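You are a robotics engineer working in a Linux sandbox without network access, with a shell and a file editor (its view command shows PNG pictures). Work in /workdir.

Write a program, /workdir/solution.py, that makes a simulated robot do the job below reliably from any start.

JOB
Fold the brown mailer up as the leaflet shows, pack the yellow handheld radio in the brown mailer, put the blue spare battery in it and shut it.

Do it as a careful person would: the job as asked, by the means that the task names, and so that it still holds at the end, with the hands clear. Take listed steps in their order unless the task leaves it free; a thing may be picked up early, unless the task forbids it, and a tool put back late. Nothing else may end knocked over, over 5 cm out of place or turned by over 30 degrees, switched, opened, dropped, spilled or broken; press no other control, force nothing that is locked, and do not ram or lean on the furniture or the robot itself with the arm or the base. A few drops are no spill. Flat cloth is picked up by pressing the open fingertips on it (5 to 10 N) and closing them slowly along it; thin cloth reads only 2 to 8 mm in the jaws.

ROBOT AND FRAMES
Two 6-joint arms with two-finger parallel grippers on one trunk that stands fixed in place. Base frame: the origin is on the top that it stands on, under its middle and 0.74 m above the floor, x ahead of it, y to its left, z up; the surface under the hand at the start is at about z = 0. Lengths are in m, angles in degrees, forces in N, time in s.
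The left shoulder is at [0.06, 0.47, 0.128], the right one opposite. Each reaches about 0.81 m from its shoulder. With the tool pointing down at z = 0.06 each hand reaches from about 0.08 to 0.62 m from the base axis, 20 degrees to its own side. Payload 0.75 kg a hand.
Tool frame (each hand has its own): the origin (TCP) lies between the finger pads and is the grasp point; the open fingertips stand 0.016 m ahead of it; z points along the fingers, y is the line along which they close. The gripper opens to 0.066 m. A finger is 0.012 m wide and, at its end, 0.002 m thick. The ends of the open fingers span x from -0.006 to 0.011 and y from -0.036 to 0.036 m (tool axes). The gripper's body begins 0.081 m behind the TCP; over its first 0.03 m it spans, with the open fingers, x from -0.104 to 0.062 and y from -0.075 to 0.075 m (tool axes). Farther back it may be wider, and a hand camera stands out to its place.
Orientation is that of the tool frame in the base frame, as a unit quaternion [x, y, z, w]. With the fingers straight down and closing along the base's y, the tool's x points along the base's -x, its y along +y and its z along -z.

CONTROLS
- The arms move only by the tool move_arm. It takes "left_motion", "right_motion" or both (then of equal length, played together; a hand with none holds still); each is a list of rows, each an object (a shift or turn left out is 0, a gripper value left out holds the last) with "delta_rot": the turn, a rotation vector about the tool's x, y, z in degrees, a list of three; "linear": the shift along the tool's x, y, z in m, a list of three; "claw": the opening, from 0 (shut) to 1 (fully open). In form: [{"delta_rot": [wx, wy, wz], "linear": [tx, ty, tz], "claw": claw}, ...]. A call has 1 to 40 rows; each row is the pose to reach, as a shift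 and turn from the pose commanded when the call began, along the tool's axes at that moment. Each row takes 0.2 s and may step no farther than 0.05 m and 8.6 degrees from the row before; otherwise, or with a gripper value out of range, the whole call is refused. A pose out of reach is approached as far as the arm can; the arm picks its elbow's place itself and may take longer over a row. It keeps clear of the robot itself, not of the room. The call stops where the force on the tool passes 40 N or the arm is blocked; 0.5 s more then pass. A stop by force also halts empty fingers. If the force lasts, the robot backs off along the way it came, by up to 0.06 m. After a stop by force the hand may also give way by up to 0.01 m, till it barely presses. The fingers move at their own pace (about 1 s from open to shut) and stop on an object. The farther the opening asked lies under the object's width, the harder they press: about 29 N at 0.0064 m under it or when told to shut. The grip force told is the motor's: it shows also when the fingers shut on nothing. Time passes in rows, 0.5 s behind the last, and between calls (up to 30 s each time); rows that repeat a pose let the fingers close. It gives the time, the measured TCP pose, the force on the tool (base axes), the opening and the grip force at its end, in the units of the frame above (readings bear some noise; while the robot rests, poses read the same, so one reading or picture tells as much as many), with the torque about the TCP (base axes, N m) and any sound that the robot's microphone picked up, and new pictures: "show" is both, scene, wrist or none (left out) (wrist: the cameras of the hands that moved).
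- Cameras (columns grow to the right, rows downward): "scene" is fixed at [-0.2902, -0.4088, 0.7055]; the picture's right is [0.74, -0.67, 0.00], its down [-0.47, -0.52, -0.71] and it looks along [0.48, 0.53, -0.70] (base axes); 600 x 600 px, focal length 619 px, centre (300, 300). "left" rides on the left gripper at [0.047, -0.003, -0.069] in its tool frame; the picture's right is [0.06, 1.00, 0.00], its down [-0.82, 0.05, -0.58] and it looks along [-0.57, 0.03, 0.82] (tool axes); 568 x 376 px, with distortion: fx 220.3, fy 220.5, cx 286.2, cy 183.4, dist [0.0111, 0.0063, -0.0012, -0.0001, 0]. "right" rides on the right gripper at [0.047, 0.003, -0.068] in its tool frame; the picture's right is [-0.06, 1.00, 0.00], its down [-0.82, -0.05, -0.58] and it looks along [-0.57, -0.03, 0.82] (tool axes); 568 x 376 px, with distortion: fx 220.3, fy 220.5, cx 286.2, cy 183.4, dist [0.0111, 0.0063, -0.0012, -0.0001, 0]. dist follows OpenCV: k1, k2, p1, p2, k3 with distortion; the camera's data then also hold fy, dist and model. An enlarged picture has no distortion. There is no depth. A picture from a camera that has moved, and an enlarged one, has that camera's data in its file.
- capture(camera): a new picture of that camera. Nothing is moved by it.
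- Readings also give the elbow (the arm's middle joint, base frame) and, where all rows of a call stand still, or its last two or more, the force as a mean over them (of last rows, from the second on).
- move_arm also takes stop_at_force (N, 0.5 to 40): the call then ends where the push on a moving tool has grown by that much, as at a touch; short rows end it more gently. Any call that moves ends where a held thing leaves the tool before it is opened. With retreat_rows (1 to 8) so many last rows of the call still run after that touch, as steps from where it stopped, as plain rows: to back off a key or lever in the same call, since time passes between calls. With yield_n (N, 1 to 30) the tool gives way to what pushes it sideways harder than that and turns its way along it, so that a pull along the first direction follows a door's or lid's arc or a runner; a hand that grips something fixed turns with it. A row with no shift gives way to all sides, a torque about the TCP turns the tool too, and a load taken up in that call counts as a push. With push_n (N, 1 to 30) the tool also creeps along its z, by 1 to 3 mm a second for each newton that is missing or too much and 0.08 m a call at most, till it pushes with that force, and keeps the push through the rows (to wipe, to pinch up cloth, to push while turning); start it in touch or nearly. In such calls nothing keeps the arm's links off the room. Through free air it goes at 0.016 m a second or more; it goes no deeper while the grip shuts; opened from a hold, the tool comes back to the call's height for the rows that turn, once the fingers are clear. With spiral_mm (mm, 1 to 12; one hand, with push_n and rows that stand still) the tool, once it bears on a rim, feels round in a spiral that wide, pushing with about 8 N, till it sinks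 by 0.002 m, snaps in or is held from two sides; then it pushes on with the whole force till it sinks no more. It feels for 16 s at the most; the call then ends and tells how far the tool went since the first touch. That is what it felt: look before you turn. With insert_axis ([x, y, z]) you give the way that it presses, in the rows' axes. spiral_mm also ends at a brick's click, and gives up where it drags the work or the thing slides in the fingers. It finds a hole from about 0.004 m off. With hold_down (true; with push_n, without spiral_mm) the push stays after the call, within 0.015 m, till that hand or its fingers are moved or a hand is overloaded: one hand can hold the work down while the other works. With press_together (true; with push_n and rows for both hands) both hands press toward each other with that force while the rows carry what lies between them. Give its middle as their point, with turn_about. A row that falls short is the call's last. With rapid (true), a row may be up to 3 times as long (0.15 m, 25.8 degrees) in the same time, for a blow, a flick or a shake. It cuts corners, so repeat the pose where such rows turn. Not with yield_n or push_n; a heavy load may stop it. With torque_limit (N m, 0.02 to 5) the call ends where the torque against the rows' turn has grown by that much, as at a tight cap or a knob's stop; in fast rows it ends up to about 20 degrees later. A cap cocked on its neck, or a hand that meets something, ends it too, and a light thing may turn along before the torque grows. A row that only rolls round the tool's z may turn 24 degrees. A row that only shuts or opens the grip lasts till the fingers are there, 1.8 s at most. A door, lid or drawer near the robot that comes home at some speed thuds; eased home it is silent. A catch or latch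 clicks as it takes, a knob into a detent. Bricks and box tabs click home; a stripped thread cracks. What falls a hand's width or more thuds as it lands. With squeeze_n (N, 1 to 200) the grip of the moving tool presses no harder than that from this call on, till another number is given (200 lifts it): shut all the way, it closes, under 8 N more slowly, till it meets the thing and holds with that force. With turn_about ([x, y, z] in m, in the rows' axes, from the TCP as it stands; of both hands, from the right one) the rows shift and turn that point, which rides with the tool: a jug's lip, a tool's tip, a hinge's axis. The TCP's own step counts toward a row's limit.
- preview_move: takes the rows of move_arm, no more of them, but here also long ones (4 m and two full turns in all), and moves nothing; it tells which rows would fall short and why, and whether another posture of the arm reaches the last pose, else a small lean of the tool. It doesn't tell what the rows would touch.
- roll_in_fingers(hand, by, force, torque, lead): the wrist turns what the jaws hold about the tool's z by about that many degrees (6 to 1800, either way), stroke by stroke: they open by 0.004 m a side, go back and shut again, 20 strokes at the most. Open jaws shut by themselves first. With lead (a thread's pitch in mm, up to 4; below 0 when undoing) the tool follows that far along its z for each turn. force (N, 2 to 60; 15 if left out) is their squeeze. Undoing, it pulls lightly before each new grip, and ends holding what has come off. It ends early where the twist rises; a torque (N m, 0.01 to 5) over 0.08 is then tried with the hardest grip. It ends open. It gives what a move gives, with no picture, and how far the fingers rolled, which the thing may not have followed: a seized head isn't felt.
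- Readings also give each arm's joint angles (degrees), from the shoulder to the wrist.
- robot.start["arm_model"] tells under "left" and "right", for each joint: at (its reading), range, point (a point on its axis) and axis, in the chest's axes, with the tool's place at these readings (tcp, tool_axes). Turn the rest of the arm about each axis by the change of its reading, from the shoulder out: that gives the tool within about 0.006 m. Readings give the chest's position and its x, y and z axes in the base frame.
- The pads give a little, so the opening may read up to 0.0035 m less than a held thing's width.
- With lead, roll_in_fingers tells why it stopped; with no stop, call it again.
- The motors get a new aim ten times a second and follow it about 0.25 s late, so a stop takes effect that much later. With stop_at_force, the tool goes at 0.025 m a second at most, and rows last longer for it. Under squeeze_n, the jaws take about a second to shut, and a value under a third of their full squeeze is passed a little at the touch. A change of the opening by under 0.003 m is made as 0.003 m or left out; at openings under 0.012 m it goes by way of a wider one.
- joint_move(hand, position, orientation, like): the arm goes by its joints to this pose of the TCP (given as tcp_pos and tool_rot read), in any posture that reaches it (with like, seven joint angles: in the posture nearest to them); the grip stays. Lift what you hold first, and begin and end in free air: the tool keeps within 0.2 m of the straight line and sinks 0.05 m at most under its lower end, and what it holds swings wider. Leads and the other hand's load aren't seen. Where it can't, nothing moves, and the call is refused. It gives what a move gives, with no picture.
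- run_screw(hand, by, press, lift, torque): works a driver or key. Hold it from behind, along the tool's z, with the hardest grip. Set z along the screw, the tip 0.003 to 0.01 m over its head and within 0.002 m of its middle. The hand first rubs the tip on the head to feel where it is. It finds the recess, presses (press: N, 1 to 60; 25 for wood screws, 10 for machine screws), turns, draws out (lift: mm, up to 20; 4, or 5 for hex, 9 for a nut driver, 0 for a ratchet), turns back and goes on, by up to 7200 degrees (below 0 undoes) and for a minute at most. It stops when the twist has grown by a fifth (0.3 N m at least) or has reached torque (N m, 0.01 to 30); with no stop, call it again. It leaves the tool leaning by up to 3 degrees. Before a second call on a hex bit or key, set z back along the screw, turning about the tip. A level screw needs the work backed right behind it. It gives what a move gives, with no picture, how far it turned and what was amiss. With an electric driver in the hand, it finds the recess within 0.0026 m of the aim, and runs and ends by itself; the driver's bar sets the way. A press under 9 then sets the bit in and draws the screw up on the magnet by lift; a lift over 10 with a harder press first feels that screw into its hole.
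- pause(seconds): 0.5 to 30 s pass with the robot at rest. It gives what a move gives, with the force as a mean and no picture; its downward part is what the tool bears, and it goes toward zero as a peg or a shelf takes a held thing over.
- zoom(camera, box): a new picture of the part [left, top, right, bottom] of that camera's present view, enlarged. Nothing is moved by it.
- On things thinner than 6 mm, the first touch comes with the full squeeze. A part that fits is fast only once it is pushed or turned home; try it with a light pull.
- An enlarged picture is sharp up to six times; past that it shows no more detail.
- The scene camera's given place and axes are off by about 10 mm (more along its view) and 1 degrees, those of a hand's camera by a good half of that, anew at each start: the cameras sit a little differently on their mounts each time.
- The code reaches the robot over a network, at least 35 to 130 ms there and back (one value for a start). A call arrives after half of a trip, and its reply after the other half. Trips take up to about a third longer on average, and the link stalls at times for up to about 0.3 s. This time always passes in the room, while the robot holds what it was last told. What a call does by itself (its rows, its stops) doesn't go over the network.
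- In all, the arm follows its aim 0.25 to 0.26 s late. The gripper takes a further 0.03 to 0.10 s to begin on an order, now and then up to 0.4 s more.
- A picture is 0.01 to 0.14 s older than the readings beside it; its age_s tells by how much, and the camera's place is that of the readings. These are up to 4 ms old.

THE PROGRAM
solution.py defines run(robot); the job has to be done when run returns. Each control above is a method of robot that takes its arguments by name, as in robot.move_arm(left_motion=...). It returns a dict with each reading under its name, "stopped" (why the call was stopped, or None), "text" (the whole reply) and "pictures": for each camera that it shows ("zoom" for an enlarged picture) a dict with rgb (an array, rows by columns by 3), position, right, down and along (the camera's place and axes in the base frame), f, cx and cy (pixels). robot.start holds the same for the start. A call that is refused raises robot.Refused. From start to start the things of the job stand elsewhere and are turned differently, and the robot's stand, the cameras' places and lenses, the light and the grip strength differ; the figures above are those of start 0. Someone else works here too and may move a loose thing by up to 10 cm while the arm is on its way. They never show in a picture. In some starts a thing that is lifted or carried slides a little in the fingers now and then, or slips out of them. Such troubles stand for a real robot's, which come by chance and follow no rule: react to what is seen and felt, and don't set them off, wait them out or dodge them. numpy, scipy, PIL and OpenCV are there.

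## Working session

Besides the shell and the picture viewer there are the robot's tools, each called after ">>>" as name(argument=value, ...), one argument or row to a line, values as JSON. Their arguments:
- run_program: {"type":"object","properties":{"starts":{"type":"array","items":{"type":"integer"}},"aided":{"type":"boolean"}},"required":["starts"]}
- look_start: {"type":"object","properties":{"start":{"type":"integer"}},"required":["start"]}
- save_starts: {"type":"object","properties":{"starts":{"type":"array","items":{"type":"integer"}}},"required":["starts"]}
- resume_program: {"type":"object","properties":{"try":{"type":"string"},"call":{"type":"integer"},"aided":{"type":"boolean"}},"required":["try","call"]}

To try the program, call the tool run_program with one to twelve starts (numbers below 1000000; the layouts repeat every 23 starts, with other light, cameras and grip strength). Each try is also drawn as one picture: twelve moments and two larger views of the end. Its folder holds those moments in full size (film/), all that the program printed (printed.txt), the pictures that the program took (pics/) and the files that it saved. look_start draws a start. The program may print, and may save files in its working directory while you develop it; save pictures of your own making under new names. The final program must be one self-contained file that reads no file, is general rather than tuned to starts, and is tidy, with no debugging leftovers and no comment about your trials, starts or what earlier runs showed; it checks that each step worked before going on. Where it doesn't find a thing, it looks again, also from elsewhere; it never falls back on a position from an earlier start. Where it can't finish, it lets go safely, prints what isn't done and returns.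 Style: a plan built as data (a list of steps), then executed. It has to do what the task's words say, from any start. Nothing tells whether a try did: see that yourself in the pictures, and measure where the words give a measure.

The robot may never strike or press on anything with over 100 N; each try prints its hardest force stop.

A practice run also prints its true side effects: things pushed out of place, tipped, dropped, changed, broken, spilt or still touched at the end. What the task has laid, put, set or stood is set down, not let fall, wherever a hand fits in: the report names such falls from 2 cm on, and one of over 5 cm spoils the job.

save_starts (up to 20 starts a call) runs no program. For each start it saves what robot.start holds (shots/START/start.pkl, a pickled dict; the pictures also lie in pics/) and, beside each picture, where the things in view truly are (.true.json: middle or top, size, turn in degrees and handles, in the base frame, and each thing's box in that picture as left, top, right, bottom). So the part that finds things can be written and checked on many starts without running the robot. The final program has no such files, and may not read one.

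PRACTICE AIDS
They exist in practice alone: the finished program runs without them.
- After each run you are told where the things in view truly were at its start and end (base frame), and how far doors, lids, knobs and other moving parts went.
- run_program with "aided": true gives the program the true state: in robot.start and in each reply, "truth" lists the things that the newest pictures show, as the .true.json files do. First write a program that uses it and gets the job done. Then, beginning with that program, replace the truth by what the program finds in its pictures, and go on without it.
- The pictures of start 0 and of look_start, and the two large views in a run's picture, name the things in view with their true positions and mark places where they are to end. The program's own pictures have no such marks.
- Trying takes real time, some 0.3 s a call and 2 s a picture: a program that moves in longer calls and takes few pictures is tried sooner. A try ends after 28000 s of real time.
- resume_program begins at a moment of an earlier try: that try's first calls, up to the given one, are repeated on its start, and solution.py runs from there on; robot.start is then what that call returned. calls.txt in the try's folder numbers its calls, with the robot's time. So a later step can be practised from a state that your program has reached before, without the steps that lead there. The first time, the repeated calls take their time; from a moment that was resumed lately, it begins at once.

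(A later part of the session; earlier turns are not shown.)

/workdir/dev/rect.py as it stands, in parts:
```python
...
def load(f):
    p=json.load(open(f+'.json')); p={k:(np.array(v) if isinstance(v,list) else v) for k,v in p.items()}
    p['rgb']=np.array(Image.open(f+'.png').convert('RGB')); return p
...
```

>>> run_program(
  starts=[21],
)

```text
start 21: the program ran to its end; ended at 64 s after 74 calls; force stops 0; side effects: none; picture: runs/009_start21/film.png
truly, at the start (base frame, m): brown mailer middle [0.154, 0.099, 0.002], turned -94.0 degrees; yellow handheld radio middle [0.199, -0.24, 0.021], turned -82.0 degrees; brown mailer inside top [0.158, 0.099, 0.003], turned -94.0 degrees; blue spare battery middle [0.098, -0.246, 0.019], turned -89.0 degrees; brown mailer lid middle [0.325, 0.087, 0.002], turned to -0.0 degrees (shut 90.0, open 0.0); brown mailer tuck flap middle [0.406, 0.082, 0.002], turned to -0.0 degrees (shut 90.0, open 0.0); brown mailer right lid wing middle [0.318, -0.016, 0.002], turned to 0.0 degrees (shut 90.0, open 0.0); brown mailer back wall middle [0.24, 0.093, 0.002], turned to -0.0 degrees (shut 90.0, open 0.0); brown mailer left lid wing middle [0.332, 0.19, 0.002], turned to 0.0 degrees (shut 90.0, open 0.0); brown mailer right back ear middle [0.231, -0.018, 0.002], turned to 0.0 degrees (shut 90.0, open 0.0); mailer leaflet middle [0.57, 0.116, 0.133], turned -99.0 degrees; brown mailer left back ear middle [0.246, 0.204, 0.002], turned to 0.0 degrees (shut 90.0, open 0.0); brown mailer right outer wall middle [0.145, -0.024, 0.002], turned to -0.0 degrees (shut 90.0, open 0.0); brown mailer left outer wall middle [0.162, 0.222, 0.002], turned to -0.0 degrees (shut 90.0, open 0.0); brown mailer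 right wall top middle [0.143, -0.06, 0.002], turned to 0.0 degrees (shut 90.0, open 0.0); brown mailer left wall top middle [0.165, 0.258, 0.002], turned to 0.0 degrees (shut 90.0, open 0.0)
truly, at the end (base frame, m): brown mailer middle [0.154, 0.099, 0.002], turned -94.0 degrees; yellow handheld radio middle [0.199, -0.24, 0.021], turned -82.0 degrees; brown mailer inside top [0.158, 0.099, 0.003], turned -94.0 degrees; blue spare battery middle [0.098, -0.246, 0.019], turned -89.0 degrees; brown mailer left outer wall middle [0.162, 0.222, 0.002], turned to -0.0 degrees (shut 90.0, open 0.0); brown mailer left back ear middle [0.246, 0.204, 0.002], turned to 0.0 degrees (shut 90.0, open 0.0); brown mailer left wall top middle [0.165, 0.258, 0.002], turned to 0.0 degrees (shut 90.0, open 0.0); brown mailer right inner wall middle [0.141, -0.095, 0.002], turned to 0.0 degrees (shut 90.0, open 0.0); brown mailer left inner wall middle [0.167, 0.293, 0.002], turned to 0.0 degrees (shut 90.0, open 0.0); black job board middle [0.143, -0.242, 0.012], turned -85.0 degrees; brown mailer right wall top middle [0.143, -0.06, 0.002], turned to 0.0 degrees (shut 90.0, open 0.0); brown mailer back wall middle [0.24, 0.093, 0.002], turned to -0.0 degrees (shut 90.0, open 0.0); brown mailer left front ear middle [0.076, 0.216, 0.002], turned to -0.0 degrees (shut 90.0, open 0.0); brown mailer left lid wing middle [0.332, 0.19, 0.002], turned to 0.0 degrees (shut 90.0, open 0.0); brown mailer right back ear middle [0.231, -0.018, 0.002], turned to 0.0 degrees (shut 90.0, open 0.0); brown mailer right outer wall middle [0.145, -0.024, 0.002], turned to -0.0 degrees (shut 90.0, open 0.0)
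truly, parts that move: brown mailer lid turns from 90 (shut) to 0 (open) degrees: -0 at the start, -0 to -0 on the way, -0 at the end; brown mailer tuck flap turns from 90 (shut) to 0 (open) degrees: -0 at the start, -0 to -0 on the way, -0 at the end; brown mailer right lid wing turns from 90 (shut) to 0 (open) degrees: 0 at the start, 0 to 0 on the way, 0 at the end; brown mailer back wall turns from 90 (shut) to 0 (open) degrees: -0 at the start, -0 to -0 on the way, -0 at the end; brown mailer left lid wing turns from 90 (shut) to 0 (open) degrees: 0 at the start, 0 to 0 on the way, 0 at the end; brown mailer right back ear turns from 90 (shut) to 0 (open) degrees: 0 at the start, 0 to 0 on the way, 0 at the end; brown mailer left back ear turns from 90 (shut) to 0 (open) degrees: 0 at the start, 0 to 0 on the way, 0 at the end; brown mailer right outer wall turns from 90 (shut) to 0 (open) degrees: -0 at the start, -0 to -0 on the way, -0 at the end
```

```bash
cd /workdir; cat > dev/plot.py <<'E'
import numpy as np,cv2
COL=[(220,0,0),(0,140,0),(0,0,220),(200,120,0),(150,0,150),(0,150,150),(0,0,0)]
def plot(series,w=420,h=260,title=''):
    im=np.full((h,w,3),255,np.uint8); X=np.concatenate([s[0] for s in series]);Y=np.concatenate([s[1] for s in series])
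    x0,x1,y0,y1=X.min(),X.max()+1e-9,Y.min(),Y.max()+1e-9
    for i,(x,y) in enumerate(series):
        P=np.c_[10+(np.array(x)-x0)/(x1-x0)*(w-20),h-15-(np.array(y)-y0)/(y1-y0)*(h-35)].astype(np.int32)
        cv2.polylines(im,[P],False,COL[i%7],1,cv2.LINE_AA)
        for p in P: cv2.circle(im,tuple(int(v) for v in p),2,COL[i%7],-1)
    cv2.putText(im,f'{title} x {x0:.2f}..{x1:.2f} y {y0:.2f}..{y1:.2f}',(4,12),0,0.42,(0,0,0),1); return im
E
python3 - <<'E'
import sys,glob,pickle; sys.path.insert(0,'dev')
from plot import *; from PIL import Image
L=pickle.load(open(sorted(glob.glob('runs/*/log.pkl'))[-1],'rb')); ims=[]
for h in ('left','right'):
    qc=np.degrees([l[1][h][0] for l in L]); q=np.degrees([l[1][h][1] for l in L]);qr=np.degrees([l[1][h][2] for l in L])
    for i in range(6): ims.append(plot([(qc[:,i],(q-qc)[:,i])] if i<3 else [(qc[:,i],(qr-qc)[:,i])],title=f'{h} {i}'))
Image.fromarray(np.vstack([np.hstack(ims[i:i+3]) for i in (0,3,6,9)])).save('tmp/a.png')
E
```

```text
(no output)
```

View /workdir/tmp/a.png

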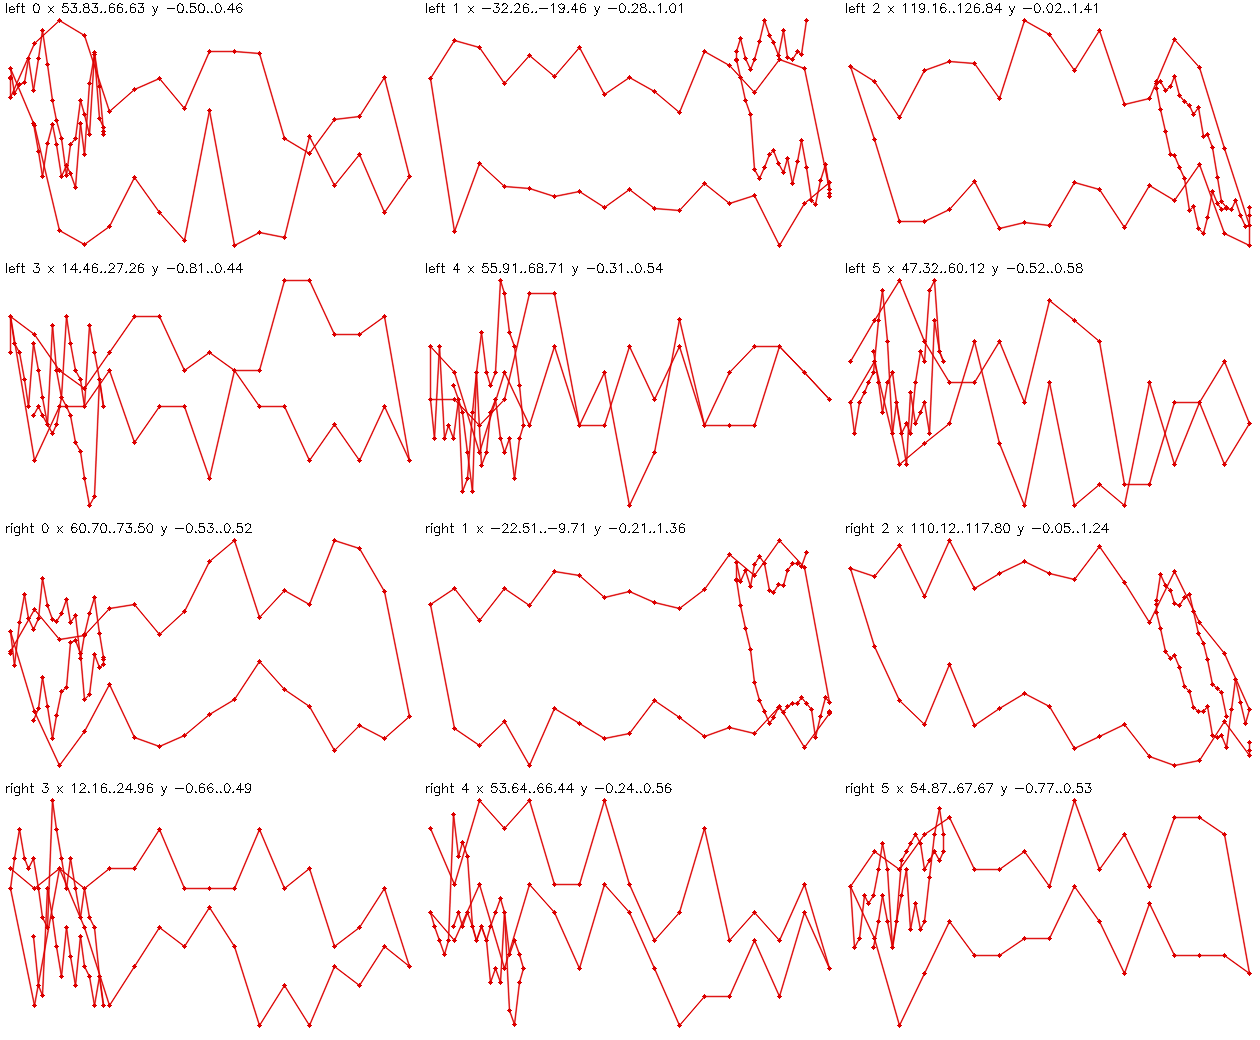

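```bash
cd /workdir; mkdir -p src; cat > src/10_core.py <<'E'
import cv2
import numpy as np
from scipy.ndimage import map_coordinates
from scipy.spatial.transform import Rotation

HANDS = ("left", "right")
SIDE = {"left": 1, "right": -1}
OPENING = 66.0
TIP = 16.0
EX, EY, EZ = np.eye(3)


class Failed(Exception):
    """A step did not have its effect."""


# ---------------------------------------------------------------- geometry

def vec(*values):
    return np.array(values, float)


def unit(v):
    v = np.asarray(v, float)
    return v / np.linalg.norm(v)


def sin(degrees):
    return np.sin(np.radians(degrees))


def cos(degrees):
    return np.cos(np.radians(degrees))


def spin(rotvec):
    """Rotation matrix of a rotation vector in degrees."""
    return cv2.Rodrigues(np.radians(np.asarray(rotvec, float)))[0]


def turn_of(matrix):
    """Rotation vector of a rotation matrix, in degrees."""
    return Rotation.from_matrix(matrix).as_rotvec(degrees=True)


def axes(along, closing):
    """Tool axes with the fingers along one direction and closing along the other."""
    z = unit(along)
    y = unit(closing - z * (z @ closing))
    return np.c_[np.cross(y, z), y, z]


# ---------------------------------------------------------------- arms

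class Arm:
    """Kinematics of one arm, its calibration and a model of its soft joints."""

    JOINTS = [0, 1, 3, 4, 5, 6]
    FRICTION = vec(0.20, 0.42, 0.42, 0.14, 0.06, 0.20)   # degrees of dead band, each way
    SOFTNESS = vec(0.85, 0.275, 0.27, 1.0, 0.34, 5.6)    # degrees per N m
    SAG = vec(0.0, 0.145, 0.16, 1.0, 0.3, 1.0)           # degrees per N m of own weight
    MASSES = (0.8, 0.32, 0.41, 0.12, 0.7)

    def __init__(self, name, start):
        model = start["arm_model"][name]
        chest = np.array(start["chest position"])
        pick = lambda key: np.array(model[key], float)[self.JOINTS]
        self.name = name
        self.home, self.limits = pick("at"), pick("range")
        self.points = 1e3 * (pick("point") + chest)
        self.hinges = np.array([unit(a) for a in pick("axis")])
        self.tcp = 1e3 * (np.array(model["tcp"]) + chest)
        self.frame = Rotation.from_matrix(np.array(model["tool_axes"]).T).as_matrix()
        self.zero = np.zeros(6)         # true joint angles minus read ones
        self.mount = np.zeros(6)        # shift and turn of the camera on its mount
        self.lean = np.zeros(6)         # side of the dead band that each joint was last sent to
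        self.trim = np.zeros(6)         # correction learnt while settling
        self.q = self.home.copy()
        self.read(start)
        self.aim = self.q - self.sag(self.q)
        self.goal = Way(*self.pose(), claw=self.width / OPENING)
        self.goal_q = self.q.copy()

    def chain(self, q):
        """TCP, tool axes, joint points and joint axes at these joint angles."""
        turn, shift, points, hinges = np.eye(3), np.zeros(3), [], []
        for point, hinge, angle in zip(self.points, self.hinges, q - self.home):
            points.append(turn @ point + shift)
            hinges.append(turn @ hinge)
            step = spin(hinge * angle)
            shift = shift + turn @ (point - step @ point)
            turn = turn @ step
        return turn @ self.tcp + shift, turn @ self.frame, np.array(points), np.array(hinges)

    def solve(self, p, R, q):
        """Joint angles for a pose, searched from q, and how far they miss it."""
        q = q.copy()
        for _ in range(40):
            p0, R0, points, hinges = self.chain(q)
            error = np.r_[p - p0, 3 * turn_of(R @ R0.T)]
            if np.abs(error).max() < 0.01:
                break
            J = np.vstack([np.radians(np.cross(hinges, p0 - points)).T, 3 * hinges.T])
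            step = np.linalg.solve(J.T @ J + 1e-3 * np.eye(6), J.T @ error)
            q = np.clip(q + step * min(1, 20 / np.abs(step).max()), *self.limits.T)
        return q, np.linalg.norm(error)

    def sag(self, q):
        p, R, points, hinges = self.chain(q)
        centres = [0.3 * points[1] + 0.7 * points[2], *(points[2:5] + points[3:6]) / 2, p - R @ vec(10, 0, 115)]
        torque = np.zeros(6)
        for joint, (mass, centre) in enumerate(zip(self.MASSES, centres), 2):
            torque[:joint] -= 9.81e-3 * mass * np.cross(hinges[:joint], centre - points[:joint])[:, 2]
        return self.SAG * torque

    def give(self, q, force, at):
        """How much farther the joints must be aimed to press with this force at a point of the tool."""
        p, R, points, hinges = self.chain(q)
        return self.SOFTNESS * 1e-3 * (np.cross(hinges, p + R @ at - points) @ force)

    def read(self, reply):
        get = lambda key: np.array(reply[f"{self.name}_{key}"], float)
        p, R = 1e3 * get("tcp_pos"), Rotation.from_quat(get("tool_rot")).as_matrix()
        self.q = self.solve(p, R, get("joint angles")[self.JOINTS])[0]
        self.width = 1e3 * float(get("gripper_width"))
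        self.force = get("mean force" if f"{self.name}_mean force" in reply else "contact_force")

    def pose(self):
        return self.chain(self.q + self.zero)[:2]

    def point(self, at):
        p, R = self.pose()
        return p + R @ at

    def aim_for(self, way):
        """Joint aims that bring the true tool to this way point."""
        q, miss = self.solve(way.p, way.R, self.goal_q + self.zero)
        if miss > 2:
            raise Failed(f"the {self.name} hand cannot reach {way.p.round()}")
        q -= self.zero
        self.lean = np.clip(self.lean + (q - self.goal_q) / 0.15, -1, 1)
        self.goal, self.goal_q = way, q
        return q - self.sag(q) + self.FRICTION * self.lean + self.give(q, way.force, way.at) + self.trim


class Way:
    """A way point: true TCP, tool axes, opening, and the force to exert at a point of the tool."""

    def __init__(self, p, R, claw=None, force=(0, 0, 0), at=(0, 0, TIP)):
        self.p, self.R, self.claw = np.array(p, float), R, claw
        self.force, self.at = np.array(force, float), np.array(at, float)

    def but(self, shift=(0, 0, 0), claw=None, force=None):
        return Way(self.p + shift, self.R, self.claw if claw is None else claw,
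                   self.force if force is None else force, self.at)

    def towards(self, other, share):
        mix = lambda a, b: a + (b - a) * share
        R = self.R @ spin(share * turn_of(self.R.T @ other.R))
        at = mix(self.at, other.at)
        p = mix(self.p + self.R @ self.at, other.p + other.R @ other.at) - R @ at
        return Way(p, R, mix(self.claw, other.claw), mix(self.force, other.force), at)

    def rows_to(self, other, step):
        turn = np.linalg.norm(turn_of(self.R.T @ other.R))
        return max(np.linalg.norm(other.p - self.p) / step, turn / min(7, 0.6 * step),
                   abs(other.claw - self.claw) * 33 / step, np.linalg.norm(other.force - self.force) / (1 + step), 1)


class Rig:
    """The robot, moved in true coordinates (mm)."""

    def __init__(self, robot):
        self.robot = robot
        self.arms = {hand: Arm(hand, robot.start) for hand in HANDS}

    def call(self, control, **arguments):
        reply = getattr(self.robot, control)(**arguments)
        if "left_tcp_pos" in reply:
            for arm in self.arms.values():
                arm.read(reply)
        return reply

    def jump(self, hand, way, posture):
        """Go by the joints; this also tells exactly what the arm is commanded to."""
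        arm = self.arms[hand]
        way = way.but(claw=arm.goal.claw)
        arm.goal_q, arm.trim = np.array(posture, float), np.zeros(6)
        arm.aim = arm.aim_for(way)
        p, R = arm.chain(arm.aim)[:2]
        self.call("joint_move", hand=hand, position=(p / 1e3).tolist(), like=np.insert(arm.aim, 2, 0).tolist(),
                  orientation=Rotation.from_matrix(R).as_quat().tolist())

    def move(self, paths, speed=100, rest=0, **options):
        """Follow lists of way points, one list for each hand that moves, side by side. Speed is in mm/s."""
        aims = {hand: [] for hand in paths}
        for index in range(max(map(len, paths.values()))):
            legs = {}
            for hand, path in paths.items():
                begin, end = self.arms[hand].goal, path[min(index, len(path) - 1)]
                legs[hand] = begin, end.but(claw=begin.claw if end.claw is None else None)
            count = int(np.ceil(max(a.rows_to(b, 0.2 * speed) for a, b in legs.values()) - 1e-6))
            for hand, (begin, end) in legs.items():
                for row in range(1, count + 1):
                    way = begin.towards(end, row / count)
                    aims[hand].append((self.arms[hand].aim_for(way), way.claw))
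        self.play({hand: rows + rows[-1:] * rest for hand, rows in aims.items()}, **options)

    def play(self, aims, **options):
        for first in range(0, len(next(iter(aims.values()))), 40):
            motions = {}
            for hand, rows in aims.items():
                arm = self.arms[hand]
                p0, R0 = arm.chain(arm.aim)[:2]
                motions[hand + "_motion"] = motion = []
                for arm.aim, claw in rows[first:first + 40]:
                    p, R = arm.chain(arm.aim)[:2]
                    motion.append({"linear": (R0.T @ (p - p0) / 1e3).tolist(),
                                   "delta_rot": turn_of(R0.T @ R).tolist(), "claw": float(np.clip(claw, 0, 1))})
            reply = self.call("move_arm", **motions, **options)
            if reply["stopped"]:
                for hand in aims:
                    arm = self.arms[hand]
                    arm.aim, arm.goal_q = arm.q.copy(), arm.q.copy()
                    arm.goal = Way(*arm.pose(), claw=arm.goal.claw)
                raise Failed(f"a move was stopped: {reply['stopped']}")

    def settle(self, hands, within=0.8, tries=4):
        """Trim the aims of hands in free air until they stand at their way points."""
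        for _ in range(tries):
            aims = {}
            for hand in hands:
                arm = self.arms[hand]
                if np.linalg.norm(arm.point(arm.goal.at) - arm.goal.p - arm.goal.R @ arm.goal.at) < within:
                    continue
                error = arm.goal_q - arm.q
                lean = np.clip(arm.lean + error / 0.15, -1, 1)
                step = 0.8 * error + arm.FRICTION * (lean - arm.lean)
                arm.lean, arm.trim = lean, arm.trim + 0.8 * error
                aims[hand] = [(arm.aim + step, arm.goal.claw)] * 2
            if aims:
                self.play(aims)
E
cat > dev/devtools.py <<'E'

# ---- development only
import pickle, base64, zlib, time
np.set_printoptions(precision=1,suppress=True,linewidth=200)
class Dev:
    n=0; T={}; scene=None; saved=[]
_call=Rig.call
def _devcall(self,control,**a):
    r=_call(self,control,**a); Dev.n+=1; Dev.t=r.get('time_s',getattr(Dev,'t',0))
    for t in r.get('truth',[]) or []:
        if t['name'].startswith('brown mailer'): t['n']=Dev.n
        Dev.T[t['name'].replace('brown mailer ','')]=t
    extra=[l for l in r['text'].split('\n') if not l.startswith(('time_s','left_','right_','chest','left joints','right joints','stops so far'))]
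    if extra and control in('move_arm','joint_move'): print('   !!',Dev.n,extra)
    return r
Rig.call=_devcall
def short(k): return k.replace('left ','L').replace('right ','R').replace(' wall','').replace(' flap','').replace('lid wing','wing').replace('back ear','be').replace('front ear','fe').replace('wall ','')
def angles(tag=''):
    m=Dev.T.get('brown mailer')
    if m: print('   >',tag,' '.join(f"{short(k)}={t['now']:.0f}{'' if t.get('n',0)>=Dev.n-2 else '?'}" for k,t in sorted(Dev.T.items()) if 'now' in t and abs(t['now'])>0.9),[round(x*1e3) for x in m['centre']],m['yaw'],'tilt',m['tilt'])
def checkpoint(name,obj):
    rig=obj.rig; rb=rig.robot; rig.robot=None
    open(f'ck_{name}.pkl','wb').write(pickle.dumps((Dev.n,flat(obj)))); rig.robot=rb; print('== checkpoint',name,'call',Dev.n,'t',Dev.t)
def flat(o):
    if type(o).__module__==Rig.__module__: return ('@obj',type(o).__name__,flat(o.__dict__))
    if isinstance(o,dict): return {k:flat(v) for k,v in o.items()}
    if isinstance(o,list): return [flat(v) for v in o]
    return o
def unflat(o):
    if isinstance(o,tuple) and len(o)==3 and isinstance(o[0],str) and o[0]=='@obj':
        x=object.__new__(globals()[o[1]]); x.__dict__.update(unflat(o[2])); return x
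    if isinstance(o,dict): return {k:unflat(v) for k,v in o.items()}
    if isinstance(o,list): return [unflat(v) for v in o]
    return o
def restore(robot):
    n,o=pickle.loads(zlib.decompress(base64.b64decode(STATE))); o=unflat(o); o.rig.robot=robot; Dev.n=n
    return o
E
```

```text
(no output)
```

```bash
cd /workdir; python3 - <<'E'
import pickle,json,numpy as np,cv2,sys
sys.path.insert(0,'dev'); from vis0 import *
from PIL import Image
np.set_printoptions(precision=2,suppress=True,linewidth=200)
ims=[]
for s in range(26):
    d=pickle.load(open(f'shots/{s}/start.pkl','rb')); o=f'{s:2d}'
    for c in ('scene','left','right'):
        f=cv2.GaussianBlur(d['pictures'][c]['rgb'].astype(np.float32),(0,0),1)+3; L=np.log(f)
        a=L[...,0]-L[...,1]; b=L[...,1]-L[...,2]; l=f.mean(2)
        card=(a>0.08)&(b>0.15)&(b<0.6)&(l>50); tab=(a<-0.05)&(b>0.0)&(l>35)&(b-a>0.2)
        st=lambda m:np.array([np.median(a[m]),np.median(b[m]),np.median(l[m])/100]) if m.sum()>1500 else '       none      '
        o+=f' | {st(card)} {st(tab)}'
    print(o)
    if s>=12 and s<24: ims.append(cv2.resize(d['pictures']['scene']['rgb'],(400,400),interpolation=cv2.INTER_AREA))
Image.fromarray(np.vstack([np.hstack(ims[i:i+4]) for i in (0,4,8)])).save('tmp/a.png')
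E
```

```text
 0 | [0.21 0.3  1.45] [-0.13  0.17  1.21] | [0.12 0.28 1.57] [-0.22  0.14  1.38] | [0.17 0.29 1.54] [-0.18  0.16  1.19]
 1 | [0.19 0.31 1.25] [-0.17  0.17  1.  ] | [0.18 0.32 1.15] [-0.19  0.18  1.08] | [0.15 0.29 1.04] [-0.23  0.14  0.94]
 2 | [0.14 0.24 1.01] [-0.12  0.23  1.04] | [0.21 0.36 1.01] [-0.17  0.22  0.95] | [0.25 0.43 1.12] [-0.17  0.21  0.98]
 3 | [0.16 0.28 1.3 ] [-0.2   0.15  1.06] | [0.15 0.28 1.24] [-0.22  0.13  1.16] | [0.19 0.3  1.6 ] [-0.16  0.16  1.26]
 4 | [0.12 0.23 1.26] [-0.24  0.09  1.  ] | [0.19 0.31 1.01] [-0.18  0.16  0.93] | [0.18 0.3  1.02] [-0.19  0.15  0.95]
 5 | [0.26 0.32 1.23] [-0.09  0.18  1.29] | [0.16 0.29 1.3 ] [-0.19  0.14  1.29] | [0.15 0.26 1.16] [-0.22  0.12  1.09]
 6 | [0.16 0.27 1.12] [-0.21  0.13  0.91] | [0.12 0.26 1.14] [-0.25  0.12  1.12] | [0.17 0.28 0.94] [-0.21  0.13  0.89]
 7 | [0.18 0.36 1.51] [-0.17  0.22  1.21] | [0.18 0.35 1.4 ] [-0.17  0.21  1.27] | [0.17 0.34 1.44] [-0.18  0.21  1.08]
 8 | [0.16 0.26 1.32] [-0.2   0.12  1.12] | [0.14 0.25 1.21] [-0.22  0.1   1.01] |        none       [-0.18  0.12  1.06]
 9 | [0.17 0.35 0.75] [-0.26  0.1   1.17] | [0.16 0.3  1.16] [-0.21  0.15  1.12] | [0.16 0.27 0.88] [-0.22  0.13  0.88]
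10 | [0.19 0.3  1.01] [-0.18  0.15  0.87] | [0.18 0.29 0.96] [-0.2   0.14  0.93] | [0.18 0.28 0.89] [-0.2   0.13  0.85]
11 | [0.21 0.32 1.3 ] [-0.14  0.18  1.07] | [0.18 0.29 1.19] [-0.19  0.15  1.09] | [0.15 0.27 1.62] [-0.2   0.12  1.25]
12 | [0.16 0.25 1.3 ] [-0.2   0.11  1.19] | [0.15 0.25 1.09] [-0.22  0.11  1.13] | [0.23 0.33 0.84] [-0.17  0.15  0.84]
13 | [0.17 0.32 1.26] [-0.18  0.17  1.01] | [0.21 0.35 1.14] [-0.16  0.22  1.02] | [0.21 0.33 1.54] [-0.15  0.19  1.2 ]
14 | [0.18 0.32 1.25] [-0.17  0.18  1.03] | [0.2  0.33 1.14] [-0.17  0.19  1.01] | [0.19 0.33 0.98] [-0.18  0.18  0.84]
15 | [0.18 0.29 0.92] [-0.21  0.11  1.07] | [0.19 0.26 1.37] [-0.18  0.11  1.2 ] | [0.16 0.25 1.32] [-0.2   0.11  0.97]
16 | [0.19 0.31 1.3 ] [-0.16  0.17  1.03] | [0.25 0.32 1.44] [-0.11  0.18  1.34] | [0.2  0.3  1.29] [-0.15  0.17  1.17]
17 | [0.23 0.35 1.13] [-0.13  0.21  1.07] | [0.22 0.34 1.03] [-0.16  0.19  0.99] | [0.17 0.31 1.14] [-0.2   0.16  1.01]
18 | [0.16 0.26 1.36] [-0.19  0.12  1.1 ] | [0.18 0.29 1.15] [-0.18  0.15  1.06] | [0.27 0.32 1.18] [-0.1   0.18  1.03]
19 | [0.14 0.28 1.37] [-0.21  0.14  1.12] | [0.17 0.3  1.46] [-0.18  0.16  1.27] | [0.12 0.26 1.28] [-0.24  0.12  1.09]
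20 | [0.18 0.27 1.31] [-0.18  0.13  1.09] | [0.14 0.29 1.22] [-0.23  0.15  1.17] | [0.16 0.27 1.09] [-0.21  0.12  0.99]
21 | [0.18 0.26 1.25] [-0.18  0.12  1.04] | [0.18 0.27 0.91] [-0.2   0.12  0.93] | [0.16 0.26 1.08] [-0.21  0.11  0.86]
22 | [0.19 0.32 1.55] [-0.15  0.18  1.43] | [0.17 0.3  1.21] [-0.2   0.15  1.19] | [0.2  0.33 1.05] [-0.16  0.19  0.86]
23 | [0.15 0.28 1.34] [-0.2   0.14  1.13] | [0.16 0.28 1.23] [-0.21  0.14  1.11] | [0.14 0.28 1.29] [-0.23  0.13  0.97]
24 | [0.19 0.27 1.23] [-0.17  0.13  1.08] | [0.16 0.25 1.09] [-0.22  0.1   1.04] | [0.16 0.21 0.99] [-0.17  0.14  0.95]
25 | [0.16 0.32 1.24] [-0.2   0.18  1.01] | [0.14 0.29 1.13] [-0.23  0.14  1.03] | [0.15 0.31 1.32] [-0.2   0.17  1.02]
```

View /workdir/tmp/a.png

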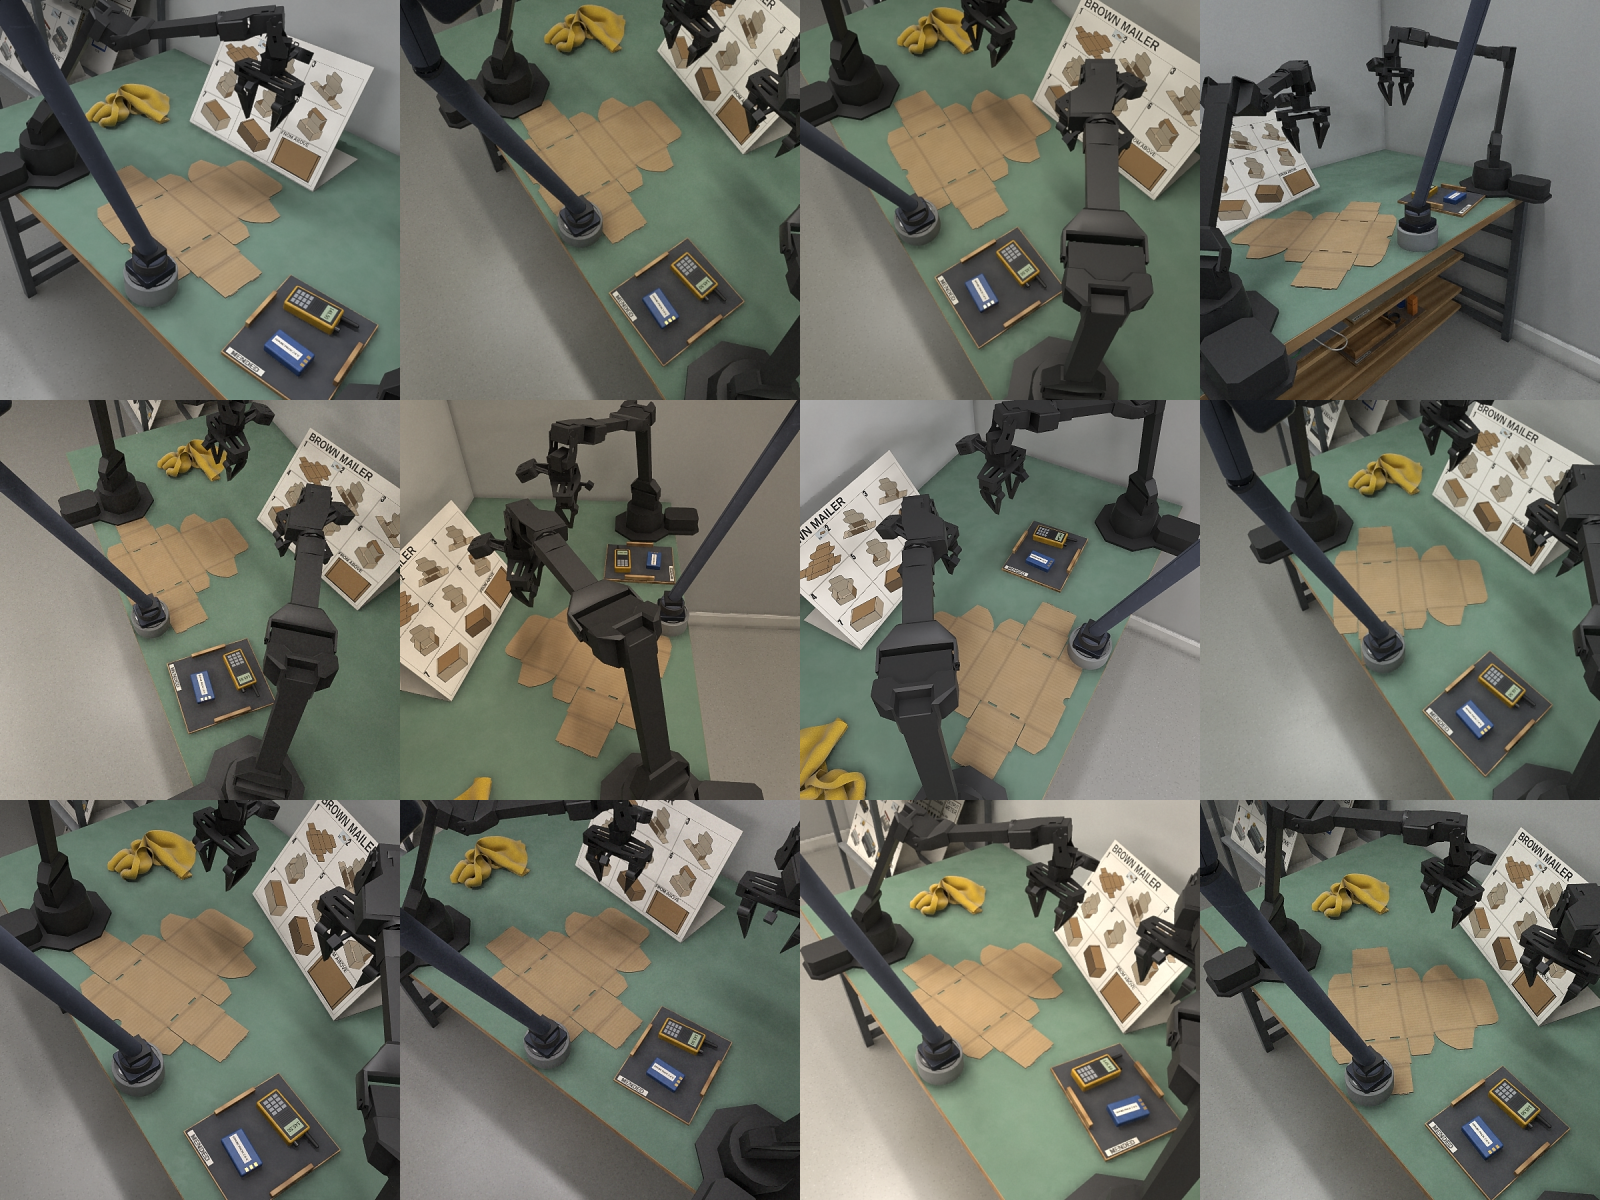

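```bash
cd /workdir; cat > src/20_mailer.py <<'E'


# ---------------------------------------------------------------- the mailer
# Its own frame: u from the front wall to the lid, v to the left, z up from the table (mm).

CARD = 3.0
HALF_U, HALF_V, WALL = 54.0, 90.9, 65.0
EAR_V, WING_V, LID, SPINE, INNER = 87.4, 79.6, 104.5, 6.6, 62.4
SLOTS = [[(a, s * 81.7), (b, s * 81.7), (b, s * 86.2), (a, s * 86.2)]
         for s in (1, -1) for a, b in ((16.8, 39.6), (-39.6, -16.8))]


def die_cut():
    """Each panel of the flat blank: parent, a point of its crease, the way it lies from there, outline."""
    across = lambda half: half + [(u, -v) for u, v in half[::-1]]
    along = lambda half: half + [(-u, v) for u, v in half[::-1]]
    panels = {
        "floor": (None, None, None, across([(-54, 90.9), (54, 90.9)])),
        "front": ("floor", (-54, 0), (-1, 0), across([(-54, 87.4), (-118.8, 87.4), (-118.8, 11), (-113.3, 9.6),
                                                      (-109.3, 5.6), (-107.8, 0.1)])),
        "back": ("floor", (54, 0), (1, 0), across([(54, 87.4), (119, 87.4)])),
        "lid": ("back", (119, 0), (1, 0), across([(119, 79.6), (223.5, 79.6)])),
        "tuck": ("lid", (223.5, 0), (1, 0), across([(223.5, 75.4), (261.5, 75.4), (269.2, 73.9), (275.6, 69.5),
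                                                    (280, 63.1), (281.5, 55.4)])),
    }
    ear = [(57, 87.4), (57, 133), (60.9, 137), (100.9, 137), (114.9, 112.3), (116.7, 87.4)]
    for hand, s in SIDE.items():
        for name, parent, v, outline in (
                ("front ear", "front", 87.4, [(-u, v) for u, v in ear]),
                ("back ear", "back", 87.4, ear),
                ("wing", "lid", 79.6, [(121.8, 79.6), (123, 89.4), (126.2, 98), (133.1, 108.4), (141.3, 116.8),
                                       (152.7, 126.3), (165.4, 135.4), (196.9, 135.4), (216.8, 79.6)]),
                ("outer", "floor", 90.9, along([(54, 90.9), (55.2, 96.7), (55.2, 155.9)])),
                ("spine", f"{hand} outer", 155.9, along([(51.2, 155.9), (51, 162.5)])),
                ("inner", f"{hand} spine", 162.5, along([(51, 162.5), (48.4, 224.9), (38.6, 224.9), (36.8, 228),
                                                         (19.5, 228), (18, 224.9)]))):
            panels[f"{hand} {name}"] = (parent, (0, s * v), (0, s), [(u, s * v) for u, v in outline])
    return panels


PANELS = die_cut()
NAMES = list(PANELS)


def inside(points, outline):
    """Which of these plane points lie within a polygon."""
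    a = np.asarray(outline, float)
    b = np.roll(a, -1, 0)
    x, y = points[:, :1], points[:, 1:2]
    crossing = a[:, 0] + (y - a[:, 1]) * (b[:, 0] - a[:, 0]) / (b[:, 1] - a[:, 1] + 1e-12)
    return (((a[:, 1] > y) != (b[:, 1] > y)) & (x < crossing)).sum(1) % 2 == 1


def edge_samples(step=3.5):
    """Points along the panels' edges, with their outward directions and their panels."""
    points, normals, owners = [], [], []
    for index, outline, sense in [(i, p[3], 1) for i, p in enumerate(PANELS.values())] + [(0, s, -1) for s in SLOTS]:
        corners = np.array(outline, float)
        sense *= np.sign(cv2.contourArea(corners.astype(np.float32), True))
        for a, b in zip(corners, np.roll(corners, -1, 0)):
            length = np.linalg.norm(b - a)
            count = int(length / step) if length > 5 else 0
            for k in range(count):
                points.append(a + (b - a) * (k + 0.5) / count)
                normals.append(sense * vec(b[1] - a[1], a[0] - b[0]) / length)
                owners.append(index)
    flat = lambda rows, z: np.c_[rows, np.full(len(rows), z)]
    return flat(points, CARD / 2), flat(normals, 0), np.array(owners)


EDGE_POINTS, EDGE_NORMALS, EDGE_OWNERS = edge_samples()


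class Mailer:
    """Where the mailer lies (x, y, turn) and how far each crease is folded."""

    def __init__(self):
        self.place = np.zeros(3)
        self.folds = np.zeros(len(NAMES))

    def __getitem__(self, name):
        return self.folds[NAMES.index(name)]

    def __setitem__(self, name, angle):
        self.folds[NAMES.index(name)] = angle

    @property
    def R(self):
        return spin(self.place[2] * EZ)

    def at(self, u, v, z):
        return vec(*self.place[:2], 0) + self.R @ vec(u, v, z)

    def local(self, point):
        return self.R.T @ (point - self.at(0, 0, 0))

    def frames(self):
        """For each panel the turn and the shift that take it from the flat blank to where it is."""
        turns, shifts = [self.R], [self.at(0, 0, 0)]
        for (parent, point, way, _), angle in zip(list(PANELS.values())[1:], self.folds[1:]):
            fold, pivot = spin(angle * vec(way[1], -way[0], 0)), vec(*point, CARD / 2)
            index = NAMES.index(parent)
            shifts.append(shifts[index] + turns[index] @ (pivot - fold @ pivot))
            turns.append(turns[index] @ fold)
        return np.array(turns), np.array(shifts)

    def range_along(self, eye, rays):
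        """At which multiple of each ray from the eye the card is first met."""
        nearest = np.full(len(rays), np.inf)
        for name, turn, shift in zip(NAMES, *self.frames()):
            origin, way = turn.T @ (eye - shift), rays @ turn
            share = (np.copysign(CARD / 2, origin[2] - CARD / 2) + CARD / 2 - origin[2]) / (way[:, 2] + 1e-12)
            spots = origin[:2] + share[:, None] * way[:, :2]
            hit = (share > 0) & inside(spots, PANELS[name][3])
            for slot in SLOTS if name == "floor" else ():
                hit &= ~inside(spots, slot)
            nearest = np.where(hit, np.minimum(nearest, share), nearest)
        return nearest
E
cat > src/30_vision.py <<'E'


# ---------------------------------------------------------------- pictures

class View:
    """A picture, the calibrated place of its camera, and its colours relative to the green table top."""

    def __init__(self, picture, arm=None, mount=None):
        self.rgb = np.asarray(picture["rgb"])
        self.lens = {key: picture[key] for key in ("f", "fy", "cx", "cy", "dist") if key in picture}
        self.arm, self.mount = arm, arm.mount if arm else mount
        self.p = 1e3 * np.array(picture["position"], float)
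        self.R = Rotation.from_matrix(np.c_[picture["right"], picture["down"], picture["along"]]).as_matrix()
        if arm:
            self.q = arm.q.copy()
            p, R = arm.chain(self.q)[:2]
            self.p, self.R = R.T @ (self.p - p), R.T @ self.R
        smooth = cv2.GaussianBlur(self.rgb.astype(np.float32), (0, 0), 0.7) + 3
        self.light = smooth.mean(2)
        red, green = np.log(smooth[..., 0] / smooth[..., 1]), np.log(smooth[..., 1] / smooth[..., 2])
        top = (red < -0.06) & (green > 0) & (green - red > 0.2) & (self.light > 35)
        cast = (np.median(red[top]), np.median(green[top])) if top.sum() > 1000 else (-0.18, 0.15)
        self.red, self.green = red - cast[0], green - cast[1]
        self.table = (self.red < 0.1) & (np.abs(self.green) < 0.13) & (self.light > 22)
        self.card = (self.red > 0.25) & (self.red < 0.6) & (self.green > 0.04) & (self.green < 0.42) & (self.light > 25)
        self.brown = smooth[..., 0] * np.exp(-cast[0] - 0.18) - 0.5 * (smooth[..., 1] + smooth[..., 2])

    def camera(self):
        p, R = self.p + self.R @ self.mount[:3], self.R @ spin(self.mount[3:])
        if self.arm:
            tcp, tool = self.arm.chain(self.q + self.arm.zero)[:2]
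            p, R = tcp + tool @ p, tool @ R
        return p, R

    def project(self, points, camera=None):
        """Pixel positions of base-frame points; those behind the camera come far outside the picture."""
        p, R = camera or self.camera()
        local = (points - p) @ R
        depth = np.maximum(local[..., 2], 1.0)
        x, y = local[..., 0] / depth, local[..., 1] / depth
        k1, k2, p1, p2, k3 = self.lens.get("dist", np.zeros(5))
        r2 = np.minimum(x * x + y * y, 4)
        gain = 1 + r2 * (k1 + r2 * (k2 + r2 * k3))
        x, y = x * gain + 2 * p1 * x * y + p2 * (r2 + 2 * x * x), y * gain + p1 * (r2 + 2 * y * y) + 2 * p2 * x * y
        pixels = np.stack([self.lens["cx"] + self.lens["f"] * x,
                           self.lens["cy"] + self.lens.get("fy", self.lens["f"]) * y], -1)
        return np.where(local[..., 2:] > 20, pixels, -1e4)

    def holds(self, pixels, margin=0):
        height, width = self.light.shape
        return (pixels > margin).all(-1) & (pixels[..., 0] < width - margin) & (pixels[..., 1] < height - margin)

    @staticmethod
    def sample(image, pixels):
        return map_coordinates(image.astype(np.float32), [pixels[..., 1] - 0.5, pixels[..., 0] - 0.5], order=1)


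class Edges:
    """The mailer's edges that a view should show against the table, and where it does show them."""

    def __init__(self, view, mailer, reach):
        self.view, self.mailer = view, mailer
        camera = view.camera()
        turns, shifts = (part[EDGE_OWNERS] for part in mailer.frames())
        placed = lambda flat: np.einsum("nij,nj->ni", turns, flat) + shifts
        rays = camera[0] - placed(EDGE_POINTS)
        facing = np.einsum("ni,ni->n", turns[:, :, 2], rays) / np.linalg.norm(rays, axis=1)
        flat = EDGE_POINTS + np.sign(facing)[:, None] * EZ * CARD / 2
        pixels = view.project(placed(flat), camera)
        outward = view.project(placed(flat + EDGE_NORMALS), camera) - pixels
        normals = view.project(placed(flat + np.cross(EDGE_NORMALS, EZ)), camera) - pixels
        normals = normals[:, ::-1] * (1, -1) / (np.linalg.norm(normals, axis=1, keepdims=True) + 1e-9)
        scale = (normals * outward).sum(1)
        normals *= np.sign(scale)[:, None]
        keep = np.flatnonzero(view.holds(pixels, 5) & (np.abs(facing) > 0.15))
        meets = lambda mm: mailer.range_along(camera[0], placed(flat + mm * EDGE_NORMALS)[keep] - camera[0])
        keep = keep[(meets(-0.5) > 0.99) & np.isinf(meets(3.5))]
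        narrow = np.isfinite(meets(9))
        if reach > 8:
            keep, narrow = keep[~narrow], narrow[~narrow]
        self.expected = len(keep)
        shift, found = self.search(pixels[keep], normals[keep], reach, narrow)
        keep = keep[found]
        self.flat, self.owners, self.normals = flat[keep], EDGE_OWNERS[keep], normals[keep]
        self.seen = pixels[keep] + shift[found, None] * self.normals

    def search(self, pixels, normals, reach, narrow):
        """Along each normal, the nearest good step from card to something else."""
        steps = np.arange(-reach - 10, reach + 10.01, 0.5)
        lines = pixels[:, None] + steps[None, :, None] * normals[:, None]
        total = lambda image: np.pad(np.cumsum(self.view.sample(image, lines), 1), ((0, 0), (1, 0)))
        card, table, brown = total(self.view.card), total(self.view.table), self.view.sample(self.view.brown, lines)
        k = np.arange(20, len(steps) - 20)
        drop = (brown[:, k - 1] - brown[:, k + 1]) * self.view.holds(lines[:, k], 3)
        on_card = (card[:, k - 2] - card[:, k - 10]) / 8 > 0.7
        on_table = ((table[:, k + 20] - table[:, k + 3]) / 17 > 0.35) | (narrow[:, None] & (drop > 3))
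        score = drop * on_card * on_table * (1 - 0.5 * np.abs(steps[k]) / reach)
        rows, best = np.arange(len(pixels)), score.argmax(1)
        found = (score[rows, best] > 1) & (best > 0) & (best < len(k) - 1)
        best = np.clip(best, 1, len(k) - 2)
        a, b, c = drop[rows, best - 1], drop[rows, best], drop[rows, best + 1]
        return steps[k][best] + 0.5 * np.clip(0.5 * (a - c) / (a - 2 * b + c - 1e-6), -1, 1), found

    def misfit(self, frames=None):
        turns, shifts = frames or self.mailer.frames()
        points = np.einsum("nij,nj->ni", turns[self.owners], self.flat) + shifts[self.owners]
        return ((self.view.project(points) - self.seen) * self.normals).sum(1)

    def agreeing(self):
        return np.abs(self.misfit()) < 1.5


def fit(views, mailer, unknowns, reaches, centres=None):
    """Adjust the unknowns, given as (array, index, spread), till the mailer's edges lie where the views show them."""
    get = lambda: np.array([array[index] for array, index, _ in unknowns])
    spread = np.array([s for _, _, s in unknowns], float)
    centres = get() if centres is None else centres

    def misfit(values):
        for (array, index, _), value in zip(unknowns, values):
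            array[index] = value
        frames = mailer.frames()
        return np.concatenate([e.misfit(frames) for e in edges])

    for reach in reaches:
        edges = [Edges(view, mailer, reach) for view in views]
        values = get()
        base = misfit(values)
        J = np.array([(misfit(values + 0.01 * e) - base) / 0.01 for e in np.eye(len(values))]).T
        step = np.zeros(len(values))
        for _ in range(5):
            weight = 1 / (1 + ((base + J @ step) / (0.15 * reach)) ** 2) / (0.4 * reach) ** 2
            information = J.T @ (J * weight[:, None]) + np.diag(spread ** -2)
            step = -np.linalg.solve(information, J.T @ (weight * base) + (values - centres) / spread ** 2)
        misfit(values + step)
    return edges, np.sqrt(np.diag(np.linalg.inv(information)))


def loose(array, spreads):
    return [(array, index, spread) for index, spread in enumerate(spreads)]


def search_blank(views, turns):
    """The place at which the flat blank best covers the card that the views show."""
    cell, half = 4.0, 85
    grid = np.stack([*np.meshgrid(np.arange(-400, 800, cell), np.arange(-500, 700, cell)), np.full((300, 300), CARD)], -1)
    evidence = np.zeros(grid.shape[:2], np.float32)
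    for view in views:
        evidence += view.sample(1.0 * view.card - view.table, view.project(grid))
    best = (-np.inf, None)
    for turn in turns:
        shape = np.zeros((2 * half + 1, 2 * half + 1), np.uint8)
        for panel in PANELS.values():
            corners = np.array(panel[3]) @ spin(turn * EZ)[:2, :2].T / cell + half
            cv2.fillPoly(shape, [np.round(16 * corners).astype(np.int32)], 1, shift=4)
        pattern = 2 * shape.astype(np.float32) - cv2.dilate(shape, np.ones((11, 11), np.uint8))
        _, score, _, (column, row) = cv2.minMaxLoc(cv2.matchTemplate(evidence, pattern, cv2.TM_CCORR))
        if score > best[0]:
            best = score, vec(*grid[row + half, column + half, :2], turn)
    return best[1]
E
cat > dev/t_find.py <<'E'
import pickle,json,glob,time
exec(''.join(open(f).read() for f in sorted(glob.glob('src/[123]*.py'))))
np.set_printoptions(precision=1,suppress=True,linewidth=200)
for s in range(26):
    d=pickle.load(open(f'shots/{s}/start.pkl','rb')); t0=time.time()
    m=[t for t in json.load(open(f'shots/{s}/pics/000_scene.true.json'))['things'] if t['name']=='brown mailer'][0]
    v=View(d['pictures']['scene'],mount=np.zeros(6)); M=Mailer(); M.place[:]=search_blank([v],range(-180,180,4)); p0=M.place.copy()
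    e,sd=fit([v],M,loose(M.place,(30,30,5))+loose(v.mount,(7,7,12,.7,.7,.7)),(10,8,5,3))
    tr=vec(m['centre'][0]*1e3,m['centre'][1]*1e3,m['yaw']+90)
    print(s,p0-tr,M.place-tr,e[0].agreeing().sum(),e[0].expected,round(time.time()-t0,1))
E
python3 dev/t_find.py
```

```text
0 [-18.   0.   0.] [-17.3  -8.8  -0.7] 418 517 0.3
1 [ 3. 16.  0.] [2.1 1.3 0.8] 386 517 0.3
2 [  1. -15.  -1.] [ 10.3 -16.7  -0.9] 425 517 0.3
3 [ 7. 14.  0.] [-5.8  7.6 -0. ] 468 517 0.3
4 [ 9. 10.  1.] [-1.7 12.9  1. ] 435 517 0.3
5 [25. 17.  0.] [ 4.2 -3.4  0.6] 408 517 0.3
6 [10.  9.  3.] [3.1 6.3 1.1] 470 517 0.3
7 [-9.  9. -1.] [-5.3  5.7 -1.3] 440 517 0.3
8 [ 14. -40.   1.] [1.2 1.2 0.2] 339 517 0.3
9 [40. -3.  0.] [  1.7 -16.1  -0.9] 396 517 0.3
10 [-18.   4.   0.] [-7.1 -5.5 -0.9] 485 517 0.3
11 [5. 4. 0.] [1.8 4.6 1.1] 356 517 0.4
12 [ -9. -21.  -1.] [  6.9 -19.8  -0.5] 419 517 0.3
13 [16.  8. -1.] [ 7.7 -1.9 -1.3] 397 517 0.3
14 [ 8.  5. -2.] [ 2.7  7.8 -1. ] 461 517 0.3
15 [10. -7.  2.] [18.2 -2.2  0.3] 435 517 0.3
16 [19.  5. -1.] [ 6.8 -8.3 -0.2] 374 517 0.3
17 [ 0. 21. -1.] [4.5 7.1 0.3] 301 517 0.3
18 [-25.   0.   2.] [-8.4  0.9  0.3] 344 517 0.3
19 [  1. -21.   1.] [ 5.2 -2.9 -0.9] 385 517 0.3
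20 [13.  0.  0.] [ 8.9 -6.9 -0.9] 415 517 0.3
21 [22.  5.  0.] [ 8.8  2.2 -0.6] 423 517 0.3
22 [ 7.  9. -1.] [ 5.5 -4.9 -0.6] 419 517 0.3
23 [-14.  -8.   0.] [-0.3 -2.2 -0.2] 429 517 0.3
24 [3. 8. 0.] [-9.5 -2.2  0.1] 419 517 0.3
25 [ 1. 13. -1.] [ 6.   2.1 -0.3] 455 517 0.3
```

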